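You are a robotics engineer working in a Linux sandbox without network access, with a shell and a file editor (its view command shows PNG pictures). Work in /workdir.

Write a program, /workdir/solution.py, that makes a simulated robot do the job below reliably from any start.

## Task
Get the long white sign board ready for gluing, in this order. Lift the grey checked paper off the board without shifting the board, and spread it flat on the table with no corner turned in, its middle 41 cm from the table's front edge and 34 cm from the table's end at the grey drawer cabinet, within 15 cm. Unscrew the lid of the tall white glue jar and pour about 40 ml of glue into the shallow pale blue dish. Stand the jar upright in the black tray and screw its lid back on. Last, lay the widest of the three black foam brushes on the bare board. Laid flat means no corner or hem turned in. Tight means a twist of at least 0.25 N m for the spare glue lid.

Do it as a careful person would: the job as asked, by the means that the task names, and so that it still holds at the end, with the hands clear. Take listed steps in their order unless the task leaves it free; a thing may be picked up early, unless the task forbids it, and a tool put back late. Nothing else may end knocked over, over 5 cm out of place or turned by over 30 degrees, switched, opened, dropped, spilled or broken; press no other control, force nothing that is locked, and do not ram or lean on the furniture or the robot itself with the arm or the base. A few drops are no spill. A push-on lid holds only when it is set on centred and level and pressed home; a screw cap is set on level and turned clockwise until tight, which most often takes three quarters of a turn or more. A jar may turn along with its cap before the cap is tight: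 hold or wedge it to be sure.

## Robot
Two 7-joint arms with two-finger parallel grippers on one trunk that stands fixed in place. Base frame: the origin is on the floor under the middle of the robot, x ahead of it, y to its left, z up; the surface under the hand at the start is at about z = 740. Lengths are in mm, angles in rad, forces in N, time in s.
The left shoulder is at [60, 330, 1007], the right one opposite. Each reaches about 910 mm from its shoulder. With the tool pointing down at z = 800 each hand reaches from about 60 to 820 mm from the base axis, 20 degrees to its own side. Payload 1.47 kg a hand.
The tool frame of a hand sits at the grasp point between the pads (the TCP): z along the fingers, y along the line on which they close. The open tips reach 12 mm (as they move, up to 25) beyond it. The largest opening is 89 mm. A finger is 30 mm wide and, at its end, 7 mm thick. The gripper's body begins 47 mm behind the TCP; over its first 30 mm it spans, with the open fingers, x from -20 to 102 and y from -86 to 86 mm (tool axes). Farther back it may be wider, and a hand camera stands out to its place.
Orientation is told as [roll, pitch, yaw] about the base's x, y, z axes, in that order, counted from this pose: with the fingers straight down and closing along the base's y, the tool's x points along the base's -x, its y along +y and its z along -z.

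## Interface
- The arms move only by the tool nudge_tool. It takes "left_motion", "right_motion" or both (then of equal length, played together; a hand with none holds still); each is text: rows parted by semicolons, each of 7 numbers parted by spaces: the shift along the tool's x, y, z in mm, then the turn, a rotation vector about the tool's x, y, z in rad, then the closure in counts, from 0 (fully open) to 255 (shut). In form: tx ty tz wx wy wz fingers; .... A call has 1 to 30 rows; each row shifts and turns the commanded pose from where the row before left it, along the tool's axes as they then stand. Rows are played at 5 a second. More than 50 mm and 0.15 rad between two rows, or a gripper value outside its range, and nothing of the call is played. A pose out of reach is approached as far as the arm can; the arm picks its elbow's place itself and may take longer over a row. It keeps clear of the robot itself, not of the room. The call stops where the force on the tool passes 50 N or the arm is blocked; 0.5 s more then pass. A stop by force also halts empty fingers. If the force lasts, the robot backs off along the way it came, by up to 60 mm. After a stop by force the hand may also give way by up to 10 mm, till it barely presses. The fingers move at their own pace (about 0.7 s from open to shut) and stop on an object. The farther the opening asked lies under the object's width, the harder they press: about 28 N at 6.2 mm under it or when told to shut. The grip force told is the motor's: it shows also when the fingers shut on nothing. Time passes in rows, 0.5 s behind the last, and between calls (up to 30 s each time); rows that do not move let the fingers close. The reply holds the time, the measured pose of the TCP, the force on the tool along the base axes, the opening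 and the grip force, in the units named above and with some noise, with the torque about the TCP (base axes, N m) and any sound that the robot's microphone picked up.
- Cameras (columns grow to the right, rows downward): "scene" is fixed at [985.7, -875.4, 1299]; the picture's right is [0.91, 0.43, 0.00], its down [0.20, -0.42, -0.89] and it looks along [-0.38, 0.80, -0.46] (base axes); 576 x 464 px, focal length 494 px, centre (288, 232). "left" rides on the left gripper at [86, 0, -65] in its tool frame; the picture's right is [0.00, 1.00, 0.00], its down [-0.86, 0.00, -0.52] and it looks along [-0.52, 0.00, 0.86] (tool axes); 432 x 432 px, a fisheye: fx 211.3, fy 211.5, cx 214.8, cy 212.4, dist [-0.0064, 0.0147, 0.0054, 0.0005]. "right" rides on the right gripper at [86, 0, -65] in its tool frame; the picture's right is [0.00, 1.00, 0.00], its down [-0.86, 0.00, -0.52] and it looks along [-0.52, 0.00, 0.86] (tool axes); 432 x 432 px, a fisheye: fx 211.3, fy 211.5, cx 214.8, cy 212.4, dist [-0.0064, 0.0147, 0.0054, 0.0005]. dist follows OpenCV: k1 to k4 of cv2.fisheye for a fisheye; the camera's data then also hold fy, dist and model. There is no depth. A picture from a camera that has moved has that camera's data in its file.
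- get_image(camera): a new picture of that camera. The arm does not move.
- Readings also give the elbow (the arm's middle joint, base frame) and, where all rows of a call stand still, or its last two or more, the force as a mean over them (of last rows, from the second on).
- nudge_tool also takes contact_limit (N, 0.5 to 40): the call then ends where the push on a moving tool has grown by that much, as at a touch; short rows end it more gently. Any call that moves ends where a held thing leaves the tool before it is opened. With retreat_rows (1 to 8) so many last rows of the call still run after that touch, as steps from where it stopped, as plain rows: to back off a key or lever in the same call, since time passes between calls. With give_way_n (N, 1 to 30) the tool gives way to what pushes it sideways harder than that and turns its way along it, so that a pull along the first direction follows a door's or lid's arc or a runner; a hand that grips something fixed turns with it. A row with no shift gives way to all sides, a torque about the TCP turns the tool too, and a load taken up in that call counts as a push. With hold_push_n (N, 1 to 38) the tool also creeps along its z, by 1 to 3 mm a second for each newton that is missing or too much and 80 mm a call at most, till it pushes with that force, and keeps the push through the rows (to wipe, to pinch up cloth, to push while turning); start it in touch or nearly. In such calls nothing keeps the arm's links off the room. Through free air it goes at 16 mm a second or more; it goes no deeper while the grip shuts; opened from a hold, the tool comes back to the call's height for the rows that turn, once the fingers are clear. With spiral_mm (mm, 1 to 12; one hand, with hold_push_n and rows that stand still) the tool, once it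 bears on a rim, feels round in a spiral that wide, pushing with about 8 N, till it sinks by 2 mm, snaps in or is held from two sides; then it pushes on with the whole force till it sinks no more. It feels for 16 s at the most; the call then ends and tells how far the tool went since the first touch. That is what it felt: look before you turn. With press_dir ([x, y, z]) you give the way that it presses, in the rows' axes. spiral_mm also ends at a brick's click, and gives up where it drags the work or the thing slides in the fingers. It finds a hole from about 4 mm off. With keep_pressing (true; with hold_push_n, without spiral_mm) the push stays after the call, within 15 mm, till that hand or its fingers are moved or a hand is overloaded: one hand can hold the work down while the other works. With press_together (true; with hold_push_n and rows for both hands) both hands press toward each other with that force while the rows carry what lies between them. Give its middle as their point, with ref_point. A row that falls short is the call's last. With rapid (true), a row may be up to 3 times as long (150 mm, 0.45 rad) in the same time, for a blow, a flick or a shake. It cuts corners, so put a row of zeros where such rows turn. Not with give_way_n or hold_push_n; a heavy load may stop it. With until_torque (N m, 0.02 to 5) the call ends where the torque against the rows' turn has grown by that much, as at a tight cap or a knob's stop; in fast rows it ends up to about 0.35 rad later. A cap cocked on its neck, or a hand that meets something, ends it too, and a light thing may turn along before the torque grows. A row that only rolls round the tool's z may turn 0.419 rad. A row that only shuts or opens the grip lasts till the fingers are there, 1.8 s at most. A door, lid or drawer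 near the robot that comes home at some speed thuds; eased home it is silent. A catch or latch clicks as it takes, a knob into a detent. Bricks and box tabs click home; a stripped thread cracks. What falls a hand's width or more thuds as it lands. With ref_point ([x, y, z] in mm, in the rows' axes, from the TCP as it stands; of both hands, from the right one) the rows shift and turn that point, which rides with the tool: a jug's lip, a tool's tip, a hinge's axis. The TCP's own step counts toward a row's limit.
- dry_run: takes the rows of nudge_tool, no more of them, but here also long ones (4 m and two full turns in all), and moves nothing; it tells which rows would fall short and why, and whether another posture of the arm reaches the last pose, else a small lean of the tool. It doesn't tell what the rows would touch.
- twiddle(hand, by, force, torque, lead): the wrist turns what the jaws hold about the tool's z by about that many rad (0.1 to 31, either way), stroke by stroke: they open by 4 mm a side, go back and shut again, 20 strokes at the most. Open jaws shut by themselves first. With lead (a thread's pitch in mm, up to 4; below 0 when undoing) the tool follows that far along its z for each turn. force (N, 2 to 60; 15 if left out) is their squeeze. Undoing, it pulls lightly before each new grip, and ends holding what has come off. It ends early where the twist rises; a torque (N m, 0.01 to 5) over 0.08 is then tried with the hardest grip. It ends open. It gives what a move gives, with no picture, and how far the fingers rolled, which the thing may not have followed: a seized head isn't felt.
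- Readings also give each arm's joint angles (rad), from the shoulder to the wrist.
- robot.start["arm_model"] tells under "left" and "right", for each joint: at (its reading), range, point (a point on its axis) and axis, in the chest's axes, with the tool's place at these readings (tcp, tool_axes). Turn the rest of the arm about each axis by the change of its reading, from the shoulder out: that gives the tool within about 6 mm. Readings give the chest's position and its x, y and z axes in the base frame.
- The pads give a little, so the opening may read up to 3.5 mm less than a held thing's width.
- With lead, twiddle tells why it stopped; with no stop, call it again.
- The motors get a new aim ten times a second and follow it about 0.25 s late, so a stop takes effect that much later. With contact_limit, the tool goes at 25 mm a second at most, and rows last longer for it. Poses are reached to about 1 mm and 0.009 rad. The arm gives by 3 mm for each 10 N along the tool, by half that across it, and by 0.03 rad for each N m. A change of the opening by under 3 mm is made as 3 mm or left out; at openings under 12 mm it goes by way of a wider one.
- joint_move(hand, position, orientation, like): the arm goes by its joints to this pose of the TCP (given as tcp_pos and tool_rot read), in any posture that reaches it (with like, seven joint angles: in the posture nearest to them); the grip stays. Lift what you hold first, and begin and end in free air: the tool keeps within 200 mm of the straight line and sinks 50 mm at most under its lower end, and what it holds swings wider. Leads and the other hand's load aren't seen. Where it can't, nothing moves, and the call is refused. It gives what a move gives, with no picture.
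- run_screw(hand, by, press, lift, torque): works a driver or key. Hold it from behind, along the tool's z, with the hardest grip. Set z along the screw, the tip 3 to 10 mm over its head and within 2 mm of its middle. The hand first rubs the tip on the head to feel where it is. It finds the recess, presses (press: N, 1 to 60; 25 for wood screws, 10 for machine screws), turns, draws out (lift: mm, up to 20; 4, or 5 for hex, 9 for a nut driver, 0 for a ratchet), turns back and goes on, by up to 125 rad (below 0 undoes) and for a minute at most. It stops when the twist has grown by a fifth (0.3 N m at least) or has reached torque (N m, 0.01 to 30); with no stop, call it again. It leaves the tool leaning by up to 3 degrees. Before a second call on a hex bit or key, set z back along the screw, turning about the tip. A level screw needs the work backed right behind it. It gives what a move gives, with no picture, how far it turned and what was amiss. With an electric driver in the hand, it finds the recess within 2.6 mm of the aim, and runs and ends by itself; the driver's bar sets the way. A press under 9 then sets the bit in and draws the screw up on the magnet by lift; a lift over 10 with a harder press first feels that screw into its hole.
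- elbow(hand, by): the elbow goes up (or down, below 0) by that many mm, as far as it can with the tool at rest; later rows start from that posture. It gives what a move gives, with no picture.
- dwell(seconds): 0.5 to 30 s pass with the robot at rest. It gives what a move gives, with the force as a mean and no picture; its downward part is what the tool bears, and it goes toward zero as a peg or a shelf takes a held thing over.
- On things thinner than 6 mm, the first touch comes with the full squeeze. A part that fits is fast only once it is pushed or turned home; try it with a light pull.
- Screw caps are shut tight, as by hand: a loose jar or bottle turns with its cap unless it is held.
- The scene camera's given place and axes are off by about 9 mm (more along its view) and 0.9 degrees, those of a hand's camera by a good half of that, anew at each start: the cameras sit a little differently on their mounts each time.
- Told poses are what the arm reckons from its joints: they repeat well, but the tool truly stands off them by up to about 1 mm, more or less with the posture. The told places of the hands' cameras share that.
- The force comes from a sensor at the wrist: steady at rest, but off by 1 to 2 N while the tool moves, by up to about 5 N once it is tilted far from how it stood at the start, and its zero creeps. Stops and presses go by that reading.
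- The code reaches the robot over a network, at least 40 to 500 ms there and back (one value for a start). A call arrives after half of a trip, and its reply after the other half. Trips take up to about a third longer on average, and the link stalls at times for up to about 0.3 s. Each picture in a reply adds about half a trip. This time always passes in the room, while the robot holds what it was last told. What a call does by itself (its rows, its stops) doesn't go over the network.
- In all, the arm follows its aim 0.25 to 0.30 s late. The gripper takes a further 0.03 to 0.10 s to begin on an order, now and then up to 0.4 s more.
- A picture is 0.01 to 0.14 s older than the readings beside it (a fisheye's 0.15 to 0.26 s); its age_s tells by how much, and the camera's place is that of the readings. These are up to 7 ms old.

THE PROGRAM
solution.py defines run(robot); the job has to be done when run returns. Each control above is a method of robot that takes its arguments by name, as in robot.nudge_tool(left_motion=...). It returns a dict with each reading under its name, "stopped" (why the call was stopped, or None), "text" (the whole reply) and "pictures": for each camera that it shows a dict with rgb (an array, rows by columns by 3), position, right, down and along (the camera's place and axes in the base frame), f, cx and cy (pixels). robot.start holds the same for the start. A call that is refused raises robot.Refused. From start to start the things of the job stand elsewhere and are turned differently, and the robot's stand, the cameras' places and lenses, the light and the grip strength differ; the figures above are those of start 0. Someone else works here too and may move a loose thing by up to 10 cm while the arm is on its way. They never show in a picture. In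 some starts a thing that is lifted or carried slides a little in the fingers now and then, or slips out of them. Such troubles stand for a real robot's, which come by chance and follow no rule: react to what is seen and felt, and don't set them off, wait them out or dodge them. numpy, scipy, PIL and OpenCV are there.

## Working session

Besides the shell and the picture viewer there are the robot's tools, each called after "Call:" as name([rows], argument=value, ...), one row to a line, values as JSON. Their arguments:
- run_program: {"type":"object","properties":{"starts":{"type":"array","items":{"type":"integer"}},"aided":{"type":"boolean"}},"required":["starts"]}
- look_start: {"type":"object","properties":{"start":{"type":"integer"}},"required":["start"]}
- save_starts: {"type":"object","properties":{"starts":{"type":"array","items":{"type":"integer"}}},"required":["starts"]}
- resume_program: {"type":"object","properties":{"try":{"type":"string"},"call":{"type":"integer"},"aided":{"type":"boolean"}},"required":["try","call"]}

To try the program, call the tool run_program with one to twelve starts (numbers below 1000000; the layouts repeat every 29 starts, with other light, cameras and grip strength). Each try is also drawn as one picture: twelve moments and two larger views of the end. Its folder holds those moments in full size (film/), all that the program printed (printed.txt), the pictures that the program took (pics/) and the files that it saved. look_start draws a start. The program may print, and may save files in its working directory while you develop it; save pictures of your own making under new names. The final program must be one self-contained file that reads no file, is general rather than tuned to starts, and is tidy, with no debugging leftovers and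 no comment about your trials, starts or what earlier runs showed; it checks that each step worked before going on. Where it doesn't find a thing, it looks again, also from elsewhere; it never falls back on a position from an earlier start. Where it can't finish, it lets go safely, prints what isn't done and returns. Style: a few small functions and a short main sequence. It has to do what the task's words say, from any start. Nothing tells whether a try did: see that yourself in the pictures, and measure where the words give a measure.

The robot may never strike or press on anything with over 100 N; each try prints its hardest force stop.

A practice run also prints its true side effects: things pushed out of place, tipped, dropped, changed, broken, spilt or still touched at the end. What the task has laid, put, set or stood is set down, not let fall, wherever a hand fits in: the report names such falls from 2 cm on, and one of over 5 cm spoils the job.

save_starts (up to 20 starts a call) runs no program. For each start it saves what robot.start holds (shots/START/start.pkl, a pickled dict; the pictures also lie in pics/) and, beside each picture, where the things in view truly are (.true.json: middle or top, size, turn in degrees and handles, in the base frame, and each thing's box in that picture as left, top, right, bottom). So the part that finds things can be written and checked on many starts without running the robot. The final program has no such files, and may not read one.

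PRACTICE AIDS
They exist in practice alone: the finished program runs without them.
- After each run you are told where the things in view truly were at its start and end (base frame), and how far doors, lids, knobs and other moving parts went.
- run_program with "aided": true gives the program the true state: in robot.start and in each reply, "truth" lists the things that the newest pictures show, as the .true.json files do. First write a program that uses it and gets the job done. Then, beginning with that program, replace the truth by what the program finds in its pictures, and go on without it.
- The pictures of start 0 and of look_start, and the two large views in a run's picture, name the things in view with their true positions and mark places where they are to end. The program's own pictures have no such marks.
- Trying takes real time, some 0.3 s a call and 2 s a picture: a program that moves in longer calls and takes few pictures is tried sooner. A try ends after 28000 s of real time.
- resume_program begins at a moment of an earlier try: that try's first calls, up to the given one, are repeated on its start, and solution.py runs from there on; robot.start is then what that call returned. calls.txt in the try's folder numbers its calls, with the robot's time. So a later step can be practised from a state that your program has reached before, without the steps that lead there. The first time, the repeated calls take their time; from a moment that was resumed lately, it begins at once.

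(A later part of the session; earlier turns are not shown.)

```bash
cd /workdir; ls; ls dev dev/parts; wc -l dev/parts/*.py; cat dev/build.sh; cat dev/parts/a_core.py
```

```text
__pycache__
dev
pics
runs
shots
solution.py
start0
v
dev:
build.sh
dbg1.py
dbg2.py
dbg3.py
dishv.py
e1.py
e10.py
e2.py
e3.py
e4.py
e5.py
e6.py
e7.py
e8.py
e9.py
ed.py
fake.py
geo.py
jarcurve.py
k.py
k2.py
k3.py
k4.py
lay.py
lib0.py
light.py
mkplans.py
mont.py
o.py
parts
parts_v1
parts_v2
parts_v3
parts_v4
summ.py
sv.py
t1.py
t10.py
t11.py
t12.py
t13.py
t14.py
t15.py
t16.py
t17.py
t18.py
t2.py
t3.py
t4.py
t5.py
t6.py
t7.py
t8.py
t9.py
vis.py

dev/parts:
a_core.py
b_truth.py
b_vision.py
c_steps.py
model0.py
plans.py
x1.py
x2.py
x3.py
x_curve.py
x_dump.py
x_paper.py
x_paper2.py
x_pour.py
x_press.py
x_quiet.py
x_spiral.py
x_stretch.py
x_t.py
z_aid.py
  342 dev/parts/a_core.py
   40 dev/parts/b_truth.py
  309 dev/parts/b_vision.py
  684 dev/parts/c_steps.py
    2 dev/parts/model0.py
    1 dev/parts/plans.py
   26 dev/parts/x1.py
   22 dev/parts/x2.py
   40 dev/parts/x3.py
   16 dev/parts/x_curve.py
    9 dev/parts/x_dump.py
   12 dev/parts/x_paper.py
   14 dev/parts/x_paper2.py
   13 dev/parts/x_pour.py
   21 dev/parts/x_press.py
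    6 dev/parts/x_quiet.py
   17 dev/parts/x_spiral.py
   18 dev/parts/x_stretch.py
    7 dev/parts/x_t.py
   39 dev/parts/z_aid.py
 1638 total
#!/bin/bash
cd /workdir/dev/parts
if [ "$1" = truth ]; then cat a_core.py b_vision.py b_truth.py c_steps.py z_aid.py $2 > /workdir/solution.py; else cat a_core.py b_vision.py c_steps.py z_aid.py $2 > /workdir/solution.py; fi
python3 -m py_compile /workdir/solution.py
"""Gets the sign board ready for gluing: paper off, glue poured, jar shut in the tray, brush on the board.

Lengths are in mm, angles in rad. A pose is a pair (position of the TCP, matrix of the tool's axes).
"""
import itertools
from dataclasses import dataclass

import cv2
import numpy as np
from scipy import ndimage
from scipy.optimize import least_squares, minimize
from scipy.spatial.transform import Rotation

UP, STILL = np.array([0.0, 0.0, 1.0]), np.zeros(3)
STRAIGHT_DOWN = np.diag([-1.0, 1.0, -1.0])
CAMERA_MOUNT = np.array([86.0, 0.0, -65.0])
OPEN, SHUT = 89.0, 0.0

TABLE = 740.0
TRAVEL, REACH = TABLE + 230, 850.0
PAPER_SIZE, PAPER_GOAL = (280.0, 150.0), np.array([410.0, -340.0, 0.0])
BOARD_SIZE, BOARD_TOP = (480.0, 150.0), TABLE + 5
TRAY_SIZE, TRAY_FLOOR, TRAY_TOP = (153.0, 99.0), TABLE + 4, TABLE + 16
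DISH_RADIUS, DISH_TOP = 52.5, TABLE + 33
JAR_RADIUS, JAR_HEIGHT, MOUTH_RADIUS = 28.0, 96.0, 20.3
LID_RADIUS, LID_HEIGHT, LID_ON_JAR = 25.2, 14.0, 99.0
GLUE_ML = 40.0


class Trouble(Exception):
    """A step did not go as planned."""


class Dropped(Trouble):
    """A thing has left the fingers."""

    def __init__(self, name, point):
        super().__init__("the %s slipped out of the fingers" % name)
        self.name, self.point = name, point


# ---------------------------------------------------------------- geometry

def turn(vector):
    return Rotation.from_rotvec(vector).as_matrix()


def heading(azimuth):
    return np.array([np.cos(azimuth), np.sin(azimuth), 0.0])


def azimuth_of(vector):
    return float(np.arctan2(vector[1], vector[0]))


def at_height(point, z):
    return np.array([point[0], point[1], z], float)


def apart(a, b):
    return float(np.hypot(a[0] - b[0], a[1] - b[1]))


def pointing(azimuth, lean=0.0):
    """Tool axes with the camera toward azimuth and the fingers leaning that way from straight down."""
    return turn(UP * (azimuth + np.pi)) @ turn([0.0, lean, 0.0]) @ STRAIGHT_DOWN


def raised(pose, z):
    return at_height(pose[0], z), pose[1]


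def above(pose, height):
    return pose[0] + height * UP, pose[1]


@dataclass
class Spot:
    """Where a thing is: a point of it, and the azimuth of its long axis."""
    point: np.ndarray
    azimuth: float = 0.0


# ---------------------------------------------------------------- planning

class Kinematics:
    """One arm's geometry, for many postures at once."""

    def __init__(self, start, side):
        model, chest = start["arm_model"][side], np.array(start["chest position"])
        self.zero = np.array(model["at"])
        self.low, self.high = np.array(model["range"]).T
        self.low[3] = max(self.low[3], 0.35)
        self.points = np.array(model["point"]) + chest
        self.axes = np.array(model["axis"])
        self.axes /= np.linalg.norm(self.axes, axis=1, keepdims=True)
        self.tcp, self.tool = np.array(model["tcp"]) + chest, np.array(model["tool_axes"]).T
        self.shoulder, self.refused = self.points[1], []

    def forward(self, q):
        rot, shift, points, axes = np.tile(np.eye(3), (len(q), 1, 1)), 0.0, [], []
        for point, axis, angle in zip(self.points, self.axes, (q - self.zero).T):
            points.append(rot @ point + shift)
            axes.append(rot @ axis)
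            rot = rot @ turn(angle[:, None] * axis)
            shift = points[-1] - rot @ point
        return rot @ self.tcp + shift, rot @ self.tool, np.stack(points, 1), np.stack(axes, 1)

    def margins(self, q):
        return np.minimum(q - self.low, self.high - q)

    def solve(self, q, p, rot, rounds):
        """Moves the postures q by least steps to the poses; also gives the joints' places and who arrived."""
        for _ in range(rounds):
            tcp, tool, points, axes = self.forward(q)
            error = np.hstack([(p - tcp) / 300, Rotation.from_matrix(rot @ tool.transpose(0, 2, 1)).as_rotvec()])
            jac = np.concatenate([np.cross(axes, tcp[:, None] - points) / 300, axes], 2)
            eased = jac * (self.margins(q) / 0.15).clip(0.1, 1)[..., None]
            step = (eased @ np.linalg.solve(jac.transpose(0, 2, 1) @ eased + 1e-3 * np.eye(6), error[..., None]))[..., 0]
            q = np.clip(q + step / np.maximum(1, np.abs(step).max(1, keepdims=True) / 0.5), self.low, self.high)
        return q, points, np.linalg.norm(error, axis=1) < 0.01

    def seeds(self, p, level):
        """Postures to start the search from, for a level or a downward tool at p."""
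        swing = azimuth_of(p - self.shoulder) * -np.sign(self.shoulder[1])
        if level:
            return [[swing + a, 0.8, b, 2.1, 1.5, 1.3, -2.6] for a, b in ((-1.4, 0.9), (-0.9, 0.4), (-0.5, 0), (0.2, -0.5))]
        return [[swing, 0.3, 0, 1.6, 0, 1.2, roll] for roll in (-2, 0, 2)]

    def wrist(self, pose):
        return pose[0] - 323 * pose[1][:, 2] - self.shoulder

    def excess(self, pose):
        """By how much a pose lies too far out for the arm."""
        wrist = self.wrist(pose)
        return np.hypot(*wrist[:2]) - np.sqrt(680 ** 2 - wrist[2] ** 2)

    def overhead(self, pose):
        """The pose lifted into the free air over the table, and drawn in as far as the arm's reach demands."""
        pose = raised(pose, max(pose[0][2], TRAVEL))
        return pose[0] - max(self.excess(pose), 0) * heading(azimuth_of(self.wrist(pose))), pose[1]


def hand_balls(width):
    """The hand as balls (x, y, z, radius) in the tool's frame; the first six are the fingers."""
    links = ((5, 10, 15), (8, -18, 17), (20, -52, 22))
    fingers = [[0, way * (width / 2 + out), z, radius] for way in (-1, 1) for out, z, radius in links]
    return np.array(fingers + [[0, 0, -80, 45], [-20, 0, -100, 38], [0, 0, -140, 45], [0, 0, -195, 45],
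                               [0, 0, -250, 48], [88, 0, -70, 30]], float)


def clearance(p, rot, joints, width, things):
    """Least gap between hand or forearm and the things, which are upright cylinders (x, y, radius, top)."""
    balls = hand_balls(width)
    forearm = [joints[:, 5] + (joints[:, 3] - joints[:, 5]) * k for k in (0, 0.2, 0.4)]
    centres = np.concatenate([p[:, None] + balls[:, :3] @ rot.transpose(0, 2, 1), np.stack(forearm, 1)], 1)
    across = np.linalg.norm(centres[:, :, None, :2] - things[:, :2], axis=3) - things[:, 2]
    over = centres[:, :, None, 2] - things[:, 3]
    gaps = np.hypot(across.clip(0), over.clip(0)).min(2) - np.append(balls[:, 3], [55] * 3)
    return np.minimum(gaps.min(1), joints[:, 5, 2] - TABLE - 70)


def rehearse(arm, paths, things, width, posture=None):
    """Follows each path (a list of poses) as the arm would, from posture or else from the best one overhead.

    Gives for each path how much room it leaves (1 is ample, 0 none) and the posture to start from.
    """
    if posture is None:
        paths = [[arm.overhead(path[0])] + path for path in paths]
    starts = [arm.seeds(path[0][0], path[0][1][2, 2] > -0.3) if posture is None else [posture] for path in paths]
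    owner = np.array([i for i, seeds in enumerate(starts) for _ in seeds])
    p, rot = (np.array([[pose[k] for pose in path] for path in paths])[owner] for k in (0, 1))
    columns = [[arm.shoulder[0], side * arm.shoulder[1], 65, arm.shoulder[2] + 40] for side in (1, -1)]
    things = np.array(columns + list(things))

    def advance(q, p, rot, rounds):
        q, joints, arrived = arm.solve(q, p, rot, rounds)
        limits = 0.1 + arm.margins(q).min(1) / 0.33
        elbow = np.minimum((joints[:, 3, 2] - arm.shoulder[2]) / 50, (np.hypot(joints[:, 3, 0] + 40, joints[:, 3, 1]) - 165) / 25)
        room = np.minimum.reduce([limits, elbow, clearance(p, rot, joints, width, things) / 15])
        return q, np.where(arrived, room, -9.0).clip(max=1)

    first, room = advance(np.array([seed for seeds in starts for seed in seeds], float), p[:, 0], rot[:, 0], 30)
    q = first
    for refused in arm.refused:
        room[np.abs(first - refused).max(1) < 0.15] = -9.0
    for k in range(1, p.shape[1]):
        swing = Rotation.from_matrix(rot[:, k] @ rot[:, k - 1].transpose(0, 2, 1)).as_rotvec()
        shift = p[:, k] - p[:, k - 1]
        steps = int(max(np.abs(shift).max() / 60, np.abs(swing).max() / 0.3)) + 1
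        for part in np.arange(1, steps + 1) / steps:
            q, here = advance(q, p[:, k - 1] + shift * part, turn(swing * part) @ rot[:, k - 1], 4)
            room = np.minimum(room, here)
    merit = room - 0.05 * np.abs(first[:, 2])
    best = [np.flatnonzero(owner == i)[merit[owner == i].argmax()] for i in range(len(paths))]
    return room[best], first[best]


def rank(options, things, width, from_here=False):
    """Sorts the options (hand, cost, path) that have room, cheap and roomy ones first, as (hand, path, posture)."""
    rated = []
    for hand in dict.fromkeys(option[0] for option in options):
        own = [option for option in options if option[0] is hand]
        paths = [[hand.pose] * from_here + path for _, _, path in own]
        rooms, postures = rehearse(hand.arm, paths, things, width, hand.joints if from_here else None)
        rated += [(cost - room - 2 * min(room, 0.4), hand, path, q) for (_, cost, path), room, q in zip(own, rooms, postures) if room > 0]
    if not rated:
        raise Trouble("no arm has a clear way there")
    return [entry[1:] for entry in sorted(rated, key=lambda entry: entry[0])]


# ---------------------------------------------------------------- one hand

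LOAD_BALLS = {"jar": [[-45, 0, 18, 30], [-15, 0, 13, 30], [15, 0, 8, 30]], "lid": [[0, 0, 17, 26]]}


class Hand:
    """Moves one hand by poses in the base frame and keeps its latest readings."""

    def __init__(self, robot, side):
        self.robot, self.side = robot, side
        self.sign = 1 if side == "left" else -1
        self.arm = Kinematics(robot.start, side)
        self.opening, self.holds, self.held_width = OPEN, None, 0.0
        self.camera_error = np.zeros(3)
        self.read(robot.start)

    def read(self, reply):
        """Takes over a reply's readings, notices a lost load, and gives any other reason for a stop."""
        side, stopped = self.side, reply.get("stopped") or ""
        self.p = np.array(reply[side + "_tcp_pos"])
        self.rot = Rotation.from_euler("xyz", reply[side + "_tool_rot"]).as_matrix() @ STRAIGHT_DOWN
        self.joints = np.array(reply[side + "_joint angles"])
        self.force = np.array(reply.get(side + "_mean force", reply[side + "_ft_force"]))
        self.moment = np.array(reply[side + "_moment"])
        self.width = reply[side + "_width"]
        if self.holds and self.width < self.held_width / 2:
            name, self.holds = self.holds, None
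            raise Dropped(name, self.p)
        if "left the tool" in stopped:
            return self.fingers(*[self.opening] * 4)
        return stopped

    @property
    def pose(self):
        return self.p, self.rot

    @property
    def azimuth(self):
        """Where a level hand points."""
        return azimuth_of(self.rot[:, 2])

    def balls(self, count=None):
        """The hand, or its first count balls, and its load, as (centre, radius) in the base frame."""
        own = [*hand_balls(self.width)[:count], *LOAD_BALLS.get(self.holds, [])]
        return [(self.p + self.rot @ ball[:3], ball[3] + 4) for ball in own]

    def play(self, rows, **options):
        """Plays rows (shift, turn, opening) and gives the reason if they were stopped."""
        for first in range(0, len(rows), 30):
            text = "; ".join("%.3f %.3f %.3f %.5f %.5f %.5f " % (*shift, *swing) + "%.0f" % np.interp(
                opening, [0, 9.9, 18.9, 36.8, 54.1, 72, 88.8], [255, 230, 200, 150, 100, 50, 0])
                for shift, swing, opening in rows[first:first + 30])
            self.opening = rows[first:first + 30][-1][2]
            stopped = self.read(self.robot.nudge_tool(**{self.side + "_motion": text}, **options))
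            if stopped:
                return stopped
        return ""

    def rows_to(self, poses, step, swing):
        p, rot, rows = self.p, self.rot, []
        for goal, goal_rot in poses:
            spin = Rotation.from_matrix(rot.T @ goal_rot).as_rotvec()
            count = int(max(np.linalg.norm(goal - p) / step, np.linalg.norm(spin) / swing)) + 1
            rows += [((rot @ turn(spin * k / count)).T @ (goal - p) / count, spin / count, self.opening) for k in range(count)]
            p, rot = goal, goal_rot
        return rows

    def move(self, *poses, step=30.0, swing=0.12, within=2.5):
        """Goes straight from pose to pose and makes sure of the last one."""
        for _ in range(3):
            stopped = self.play(self.rows_to(poses, step, swing))
            if stopped:
                raise Trouble(stopped)
            poses = poses[-1:]
            miss = np.linalg.norm(poses[0][0] - self.p)
            if miss < within and Rotation.from_matrix(self.rot.T @ poses[0][1]).magnitude() < 0.02:
                return
        if miss > within + 5:
            raise Trouble("the %s hand fell short" % self.side)

    def touch(self, pose, force=3.0):
        """Goes slowly toward pose and tells whether something stopped it."""
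        return bool(self.play(self.rows_to([pose], 5.0, 0.05), contact_limit=force))

    def rise(self):
        """Goes up into the free air over the table."""
        if self.p[2] < TRAVEL - 25:
            self.move(raised(self.pose, max(self.p[2], TABLE + 135)), self.arm.overhead(self.pose), step=25, within=20)

    def travel(self, pose, posture):
        """Goes through the free air to pose, by the joints; empty fingers are open on the way."""
        self.rise()
        if not self.holds and self.opening < OPEN:
            self.fingers(OPEN, OPEN)
        p, rot = self.arm.overhead(pose)
        orientation = Rotation.from_matrix(rot @ STRAIGHT_DOWN).as_euler("xyz")
        try:
            stopped = self.read(self.robot.joint_move(hand=self.side, position=p.tolist(), orientation=orientation.tolist(),
                                                      like=posture.tolist()))
        except self.robot.Refused:
            self.arm.refused.append(posture)
            raise
        if stopped:
            raise Trouble(stopped)
        if np.linalg.norm(pose[0] - self.p) > 2.5:
            self.move(pose)

    def fingers(self, *openings, **options):
        """Takes the fingers through these openings, one a row, with the tool at rest."""
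        return self.play([(STILL, STILL, opening) for opening in openings], **options)

    def grip(self, width, name):
        """Shuts the fingers gently on a thing of that width."""
        self.fingers(width + 8, width + 4, width, width - 4, SHUT, SHUT)
        self.expect(width, name)

    def expect(self, width, name):
        if abs(self.width - width) > 4:
            raise Trouble("the %s is not between the fingers" % name)

    def carry(self, name):
        """From now on every reading is checked for the thing in the fingers."""
        self.holds, self.held_width = name, self.width

    def release(self, *openings):
        self.holds = None
        self.fingers(*openings)

    def feel(self):
        self.fingers(*[self.opening] * 3)
        return self.force
```

```bash
cd /workdir; cat dev/parts/b_vision.py
```

```text
# ---------------------------------------------------------------- pictures

GRIPPER_ROW = 362


def project(picture, points):
    """The pixels (column, row) at which a hand camera's picture shows points."""
    rays = points - picture["position"]
    x, y, z = (rays @ np.array(picture[axis]) for axis in ("right", "down", "along"))
    off = np.hypot(x, y).clip(1e-9)
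    angle = np.arctan2(off, z)
    scale = angle * (1 + sum(k * angle ** (2 * n + 2) for n, k in enumerate(picture["dist"]))) / off
    return picture["cx"] + picture["f"] * scale * x, picture["cy"] + picture["fy"] * scale * y


def balance(rgb):
    """A picture's colours with the cast taken out and the table's white as 1."""
    part = rgb[30:240, 50:-50].reshape(-1, 3).astype(np.float32)
    grey = part.mean(1)
    sound = part[(grey > 0.6 * np.percentile(grey, 92)) & (part.max(1) < 250)]
    cast = np.median(sound / sound.mean(1, keepdims=True), axis=0) if len(sound) > 200 else np.ones(3)
    brightest = 254 / cast.max()
    return np.float32(np.minimum(rgb / cast, brightest) / min(np.percentile(grey, 88), brightest))


def colours(picture, points):
    """The colours at a sheet of points; NaN where the picture does not show them."""
    u, v = project(picture, points)
    seen = cv2.remap(picture["rgb"], np.float32(u), np.float32(v), cv2.INTER_LINEAR)
    hidden = (v < 1) | (v > GRIPPER_ROW) | (np.abs(u - picture["cx"]) > 210) | (np.hypot(u - picture["cx"], v - picture["cy"]) > 232)
    rays = points - picture["position"]
    distances = np.linalg.norm(rays, axis=-1)
    for centre, radius in picture["in_front"]:
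        offset = centre - picture["position"]
        along = rays @ offset / distances
        hidden |= (along > 0) & (along < distances) & (offset @ offset - along ** 2 < radius ** 2)
    seen[hidden] = np.nan
    return seen


def brightness(rgb):
    return rgb.mean(-1)


def warmth(rgb):
    return (rgb[..., 0] - rgb[..., 2]) / (rgb[..., 0] + rgb[..., 2] + 0.2)


def teal(rgb):
    return (rgb[..., 1] + rgb[..., 2] - 2 * rgb[..., 0]) / (rgb[..., 1] + rgb[..., 2] + 2 * rgb[..., 0] + 0.4)


def ramp(values, none, full):
    return np.clip((values - none) / (full - none), 0, 1)


class Plan:
    """The pictures put together as a map of the level z, each place taken from the steepest view of it."""

    def __init__(self, pictures, near, z, cell):
        low, high = ([130, -800], [1250, 1050]) if near is None else (near[0][:2] - near[1], near[0][:2] + near[1])
        self.low, self.cell = np.array(low, float), cell
        self.x, self.y = np.meshgrid(np.arange(low[0], high[0], cell), np.arange(low[1], high[1], cell), indexing="ij")
        points = np.stack([self.x, self.y, np.full_like(self.x, z)], -1)
        self.rgb, nearest = np.ones(points.shape, np.float32), np.full(self.x.shape, np.inf)
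        for picture in pictures:
            seen = colours(picture, points)
            distance = np.linalg.norm(points - picture["position"], axis=-1)
            better = np.isfinite(seen[..., 0]) & (distance < nearest) & (distance < 2.4 * (picture["position"][2] - z))
            self.rgb[better], nearest[better] = seen[better], distance[better]
        self.known = np.isfinite(nearest)
        self.light = self.rgb.mean(2)

    def blur(self, image, mm):
        return cv2.GaussianBlur(image.astype(np.float32), (0, 0), mm / self.cell)

    def best(self, pattern, azimuths, least):
        """Where a pattern fits best, if its score reaches least.

        The pattern lists (weight, map, points): each adds the map's mean over the points, given along and across.
        """
        known = self.known.astype(np.float32)
        size = int(max(np.linalg.norm(points, axis=1).max() for _, _, points in pattern) / self.cell) + 1
        found = []
        for azimuth in azimuths:
            score = 0
            for weight, image, points in pattern:
                kernel = np.zeros((2 * size + 1,) * 2, np.float32)
                np.add.at(kernel, tuple(np.round(points @ turn(-azimuth * UP)[:2, :2] / self.cell + size).astype(int).T), 1 / len(points))
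                total, share = (cv2.filter2D(np.float32(a), -1, kernel, borderType=cv2.BORDER_CONSTANT) for a in (image * known, known))
                score = score + weight * total / share.clip(0.6 if weight > 0 else 0.2)
            cell = np.unravel_index(score.argmax(), score.shape)
            found.append((score[cell], self.x[cell], self.y[cell], 100 * azimuth))

        def misfit(guess):
            total = 0
            for weight, image, points in pattern:
                cells = ((points @ turn(-guess[2] / 100 * UP)[:2, :2] + guess[:2] - self.low) / self.cell).T
                values, share = (ndimage.map_coordinates(a, cells, order=1).mean() for a in (image * known, known))
                total -= weight * values / max(share, 0.6 if weight > 0 else 0.2)
            return total

        guess = np.array(max(found)[1:])
        fit = minimize(misfit, guess, method="Nelder-Mead", options={"initial_simplex": guess + 4 * np.eye(4, 3), "xatol": 0.2})
        self.score = -fit.fun  # AID
        SCORES.append(self.score)  # AID
        return Spot(at_height(fit.x, TABLE), fit.x[2] / 100) if -fit.fun >= least else None


SCORES = []  # AID


def patch(along, across, step=2.0):
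    """The points of a rectangle, from its bounds along and across."""
    axes = [np.linspace(low, high, int((high - low) / step) + 1) for low, high in (along, across)]
    return np.stack(np.meshgrid(*axes), -1).reshape(-1, 2)


def frame(size, inner, outer, step=2.0):
    """The points that lie between inner and outer outside the edge of a rectangle."""
    half = np.array(size) / 2
    points = patch((-half[0] - outer, half[0] + outer), (-half[1] - outer, half[1] + outer), step)
    return points[(np.abs(points) - half).max(1) >= inner]


def ring(inner, outer, step=2.0):
    points = patch((-outer, outer), (-outer, outer), step)
    radii = np.linalg.norm(points, axis=1)
    return points[(radii >= inner) & (radii <= outer)]


def fit_circle(picture, centre, radius, reach, measure, backdrop=False):
    """Fits a level circle of about that radius to an edge near it, across which measure(colour) falls outward.

    On the far side, against a backdrop, it may also rise. Gives the centre, the radius and the share that shows.
    """
    normals = np.array([heading(azimuth) for azimuth in np.linspace(0, 2 * np.pi, 90, endpoint=False)])
    circle, far = np.array([centre[0], centre[1], radius]), backdrop & (normals @ (centre - picture["position"]) > radius / 2)
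    for span in (reach, reach / 2, 2.0):
        offsets = circle[2] + np.arange(-span - 1.5, span + 1.51, 0.25)
        middle = at_height(circle, centre[2])
        profiles = ndimage.gaussian_filter1d(measure(colours(picture, middle + normals[:, None] * offsets[:, None])), 1.0, 0, mode="wrap")
        falls = np.nan_to_num(-ndimage.gaussian_filter1d(profiles, 3.0, 1, order=1, mode="nearest"))[:, 6:-6]
        falls[far] = np.abs(falls[far])
        edges = (middle + normals * offsets[6:-6][falls.argmax(1), None])[:, :2]
        weights = np.sqrt(falls.max(1).clip(0, 0.004) / 0.004)

        def misses(guess):
            return np.linalg.norm(edges - guess[:2], axis=1) - guess[2]

        circle = least_squares(lambda guess: np.append(weights * misses(guess), guess[2] - radius), circle, loss="cauchy", f_scale=span / 5).x
    return at_height(circle, centre[2]), circle[2], np.mean((np.abs(misses(circle)) < 1.0) & (weights > 0.6))


# ---------------------------------------------------------------- finding things

def around(spot, radius):
    return spot and (spot.point, radius)


def find_paper(pictures, near=None):
    plan = Plan(pictures, around(near, 300), BOARD_TOP, 3.0)
    mean = plan.blur(plan.light, 9)
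    grain = np.sqrt(plan.blur((plan.light - plan.blur(plan.light, 5)) ** 2, 9)) / mean.clip(0.1)
    checked = ramp(grain, 0.025, 0.055) * ramp(mean, 0.22, 0.35) * ramp(plan.blur(np.abs(warmth(plan.rgb)), 9), 0.2, 0.12)
    dim = ramp(mean / cv2.dilate(mean, np.ones((75, 75))), 0.93, 0.75) * checked
    inside = patch((-PAPER_SIZE[0] / 2, PAPER_SIZE[0] / 2), (-PAPER_SIZE[1] / 2, PAPER_SIZE[1] / 2), 4)
    return plan.best([(1, dim, inside), (-0.5, dim, frame(PAPER_SIZE, 2, 24, 4))], np.arange(0, np.pi, 0.13), 0.5)


def find_tray(pictures, near=None):
    plan = Plan(pictures, around(near, 230), TRAY_TOP - 4, 2.5)
    dark = ramp(plan.light, 0.55, 0.3)
    inside = patch((-TRAY_SIZE[0] / 2, TRAY_SIZE[0] / 2), (-TRAY_SIZE[1] / 2, TRAY_SIZE[1] / 2), 3)
    black = dark * ramp(np.abs(warmth(plan.rgb)), 0.15, 0.08)
    return plan.best([(1, black, inside), (-0.6, dark, frame(TRAY_SIZE, 2, 16, 3))], np.arange(0, np.pi, 0.13), 0.6)


def find_dish(pictures, near=None):
    plan = Plan(pictures, around(near, 200), DISH_TOP, 2.5)
    rgb = plan.blur(plan.rgb, 2)
    blue = ramp(teal(rgb), 0.015, 0.045) * ramp(np.abs(rgb[..., 2] - rgb[..., 1]) / (plan.light + 0.1), 0.08, 0.04)
    return plan.best([(1, blue, ring(DISH_RADIUS - 12, DISH_RADIUS)), (-1, blue, ring(DISH_RADIUS + 2, DISH_RADIUS + 16))], [0.0], 0.4)


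def find_brush(pictures, near=None):
    """The brush with a head of the widest kind: its neck, and the azimuth from handle to head."""
    plan = Plan(pictures, around(near, 230), TABLE + 10, 2.5 if near else 4.0)
    dark = ramp(plan.light, 0.6, 0.4) * ramp(warmth(plan.rgb), 0.12, 0.07)
    wood = ramp(warmth(plan.rgb), 0.04, 0.12) * ramp(plan.light, 0.3, 0.45)
    flanks = [patch(*bounds, 2.5) for way in (-1, 1) for bounds in (((-90, -8), sorted((11 * way, 19 * way))), ((6, 56), sorted((27 * way, 36 * way))))]
    rims = np.vstack([patch((4, 60), sorted((17 * way, 23 * way)), 2.5) for way in (-1, 1)])
    pattern = [(0.5, wood, patch((-96, 0), (-3, 3))), (-0.5, wood, np.vstack(flanks[::2])), (0.25, dark, patch((0, 62), (-14, 14), 2.5)),
               (0.25, dark, rims), (-0.1, dark, np.vstack(flanks[1::2] + [patch((-14, -3), (-24, 24))]))]
    return plan.best(pattern, np.arange(0, 2 * np.pi, 0.1), 0.6)


def ring_mean(plan, image, inner, outer, order=0):
    """For each place of the plan, a map's mean over a ring round it.

    With an order, the map holds slopes raised to that power, and the mean is that of their outward part.
    """
    axis = np.arange(-16, 17) * plan.cell
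    offsets = axis[:, None] + 1j * axis
    where = (np.abs(offsets) >= inner) & (np.abs(offsets) < outer)
    kernel = where / where.sum() * np.exp(1j * order * np.angle(offsets))
    return sum(cv2.filter2D(np.float32(part(image)), -1, np.float32(part(kernel))) for part in (np.real, np.imag)[:1 + bool(order)])


def slopes(plan):
    """Which way and how fast the plan gets lighter, as complex numbers."""
    along, across = np.gradient(plan.blur(plan.light, 1.2), plan.cell)
    return (along + 1j * across) * ndimage.binary_erosion(plan.known, iterations=3)


def lid_likeness(plan):
    """An even white disc, which may be lighter or darker than what is behind it."""
    slope = slopes(plan)
    edge = ring_mean(plan, slope ** 2 / (np.abs(slope) ** 2 + 0.004 ** 2), LID_RADIUS - 1.8, LID_RADIUS + 1.8, 2)
    flaws = ramp(np.abs(slope), 0.004, 0.02) + ramp(plan.blur(plan.light, 1.2), 0.8, 0.6) + ramp(np.abs(plan.blur(teal(plan.rgb), 3)), 0.015, 0.04)
    in_dish = ring_mean(plan, ramp(teal(plan.rgb), 0.02, 0.045), LID_RADIUS + 3, LID_RADIUS + 9)
    return edge - ring_mean(plan, flaws, 0, LID_RADIUS - 6) - 0.5 * in_dish


def mouth_likeness(plan):
    """A bright rim round an even, dim inside."""
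    slope = slopes(plan)
    edge = ring_mean(plan, slope / (np.abs(slope) + 0.015), MOUTH_RADIUS - 2.8, MOUTH_RADIUS + 0.8, 1)
    return edge - ring_mean(plan, ramp(plan.light, 0.2, 0.14) + ramp(np.abs(slope), 0.02, 0.05), 0, MOUTH_RADIUS - 5)


def find_round(pictures, near, height, likeness, least, radius, **edge):
    """A round face within reach, at that height over what it stands on; in a single picture its edge is fitted finely.

    It takes less to find it where it was last seen.
    """
    foot, slack = near.point[2] if near else TABLE, 1 if len(pictures) == 1 else 9
    plans = [Plan([picture], around(near, 170), foot + height, 2.2) for picture in pictures]
    views = [np.where(ring_mean(plan, plan.known, 0, radius + 4) > 0.97, likeness(plan), -9) for plan in plans]
    views = ndimage.maximum_filter(np.array(views), (1, slack, slack))
    score = ndimage.uniform_filter(views.sum(0, where=views > -9) / np.sqrt((views > -9).sum(0).clip(1)), slack) * (plans[0].x < REACH)
    if near:
        score += 0.2 * (np.hypot(plans[0].x - near.point[0], plans[0].y - near.point[1]) < 35)
    cell = np.unravel_index(score.argmax(), score.shape)
    SCORES.append(score[cell])  # AID
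    if score[cell] < least:
        return None
    centre = np.array([plans[0].x[cell], plans[0].y[cell], foot + height])
    if len(pictures) == 1:
        centre = fit_circle(pictures[0], centre, radius, 4.0, **edge)[0]
    return Spot(at_height(centre, foot))


def find_lid(pictures, near=None, height=LID_HEIGHT):
    return find_round(pictures, near, height, lid_likeness, 0.5, LID_RADIUS, measure=brightness, backdrop=True)


def find_shut_jar(pictures, near=None):
    return find_lid(pictures, near, LID_ON_JAR)


def find_open_jar(pictures, near=None):
    return find_round(pictures, near, JAR_HEIGHT, mouth_likeness, 0.58, MOUTH_RADIUS, measure=lambda rgb: -brightness(rgb))


def find_board(pictures, near=None):
    """The bare board, by its faintly rosy white and the thin shadow round it."""
    plan = Plan(pictures, around(near, 450), BOARD_TOP - 2, 3.0)
    rgb = plan.blur(plan.rgb, 4)
    rosy = ramp(rgb @ [1, -2, 1] / (rgb.sum(-1) + 0.1), 0.003, 0.008) * ramp(plan.light, 0.6, 0.75) * ramp(np.abs(warmth(rgb)), 0.05, 0.03)
    groove = cv2.morphologyEx(plan.blur(plan.light, 1.5), cv2.MORPH_BLACKHAT, np.ones((7, 7)))
    line = plan.blur(cv2.dilate(np.float32(ramp(groove, 0.015, 0.06)), np.ones((3, 3))), 2)
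    pattern = [(0.5, line, frame(BOARD_SIZE, -2, 2, 3)), (-0.5, np.maximum(line, ramp(plan.light, 0.7, 0.5)), frame(BOARD_SIZE, -75, -12, 7)),
               (0.7, rosy, frame(BOARD_SIZE, -40, -3, 6)), (-0.7, rosy, frame(BOARD_SIZE, 3, 30, 6))]
    return plan.best(pattern, np.arange(0, np.pi, 0.04), 0.38)


def find_corner(pictures, near=None):
    """The table's front corner at its left end, where the drawer cabinet stands."""
    plan = Plan(pictures, None, TABLE, 6.0)
    white = ramp(plan.light, 0.5, 0.7)
    strips = [np.vstack([patch(band, (-400, -40), 6), patch((40, 280), [-bound for bound in band[::-1]], 6)]) for band in ((3, 40), (-40, -3))]
    return plan.best([(1, white, strips[0]), (-1, white, strips[1])], [0.0], 0.6)


def glue_in_dish(picture, dish):
    """How many ml the puddle in the dish holds, by its width; this reads finely only till the floor is covered."""
    rim, radius, share = fit_circle(picture, at_height(dish, DISH_TOP), DISH_RADIUS, 8.0, teal)
    if share < 0.3:
        raise Trouble("the dish is not where it was")
    level = DISH_TOP - 24
    plan = Plan([picture], (rim, 60), level, 0.5)
    part = (DISH_TOP - level) / (picture["position"][2] - level)
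    through = [(1 - part) * along + part * picture["position"][k] - rim[k] for k, along in enumerate((plan.x, plan.y))]
    inside = np.maximum(np.hypot(*through), np.hypot(plan.x - rim[0], plan.y - rim[1])) < radius - 3
    cream = (plan.blur(warmth(plan.rgb), 0.7) > 0.015) & inside & (plan.light > 0.45)
    labels, count = ndimage.label(ndimage.binary_opening(cream, iterations=2))
    if not count:
        return 0.0
    puddle = np.argwhere(labels == 1 + np.bincount(labels.ravel())[1:].argmax()).astype(np.int32)
    width = np.sqrt(cv2.contourArea(cv2.convexHull(puddle)) / np.pi) * plan.cell * DISH_RADIUS / radius
    SCORES.append((round(float(width), 1), round(float(radius), 1), round(float(share), 2)))  # AID
    return float(np.interp(width, [0, 12, 24, 33, 39.3, 41.2, 43.8], [0, 2.3, 9, 17, 25, 33, 57]))


FINDERS = dict(corner=find_corner, paper=find_paper, board=find_board, tray=find_tray, dish=find_dish,
               jar=find_shut_jar, lid=find_lid, brush=find_brush)
```

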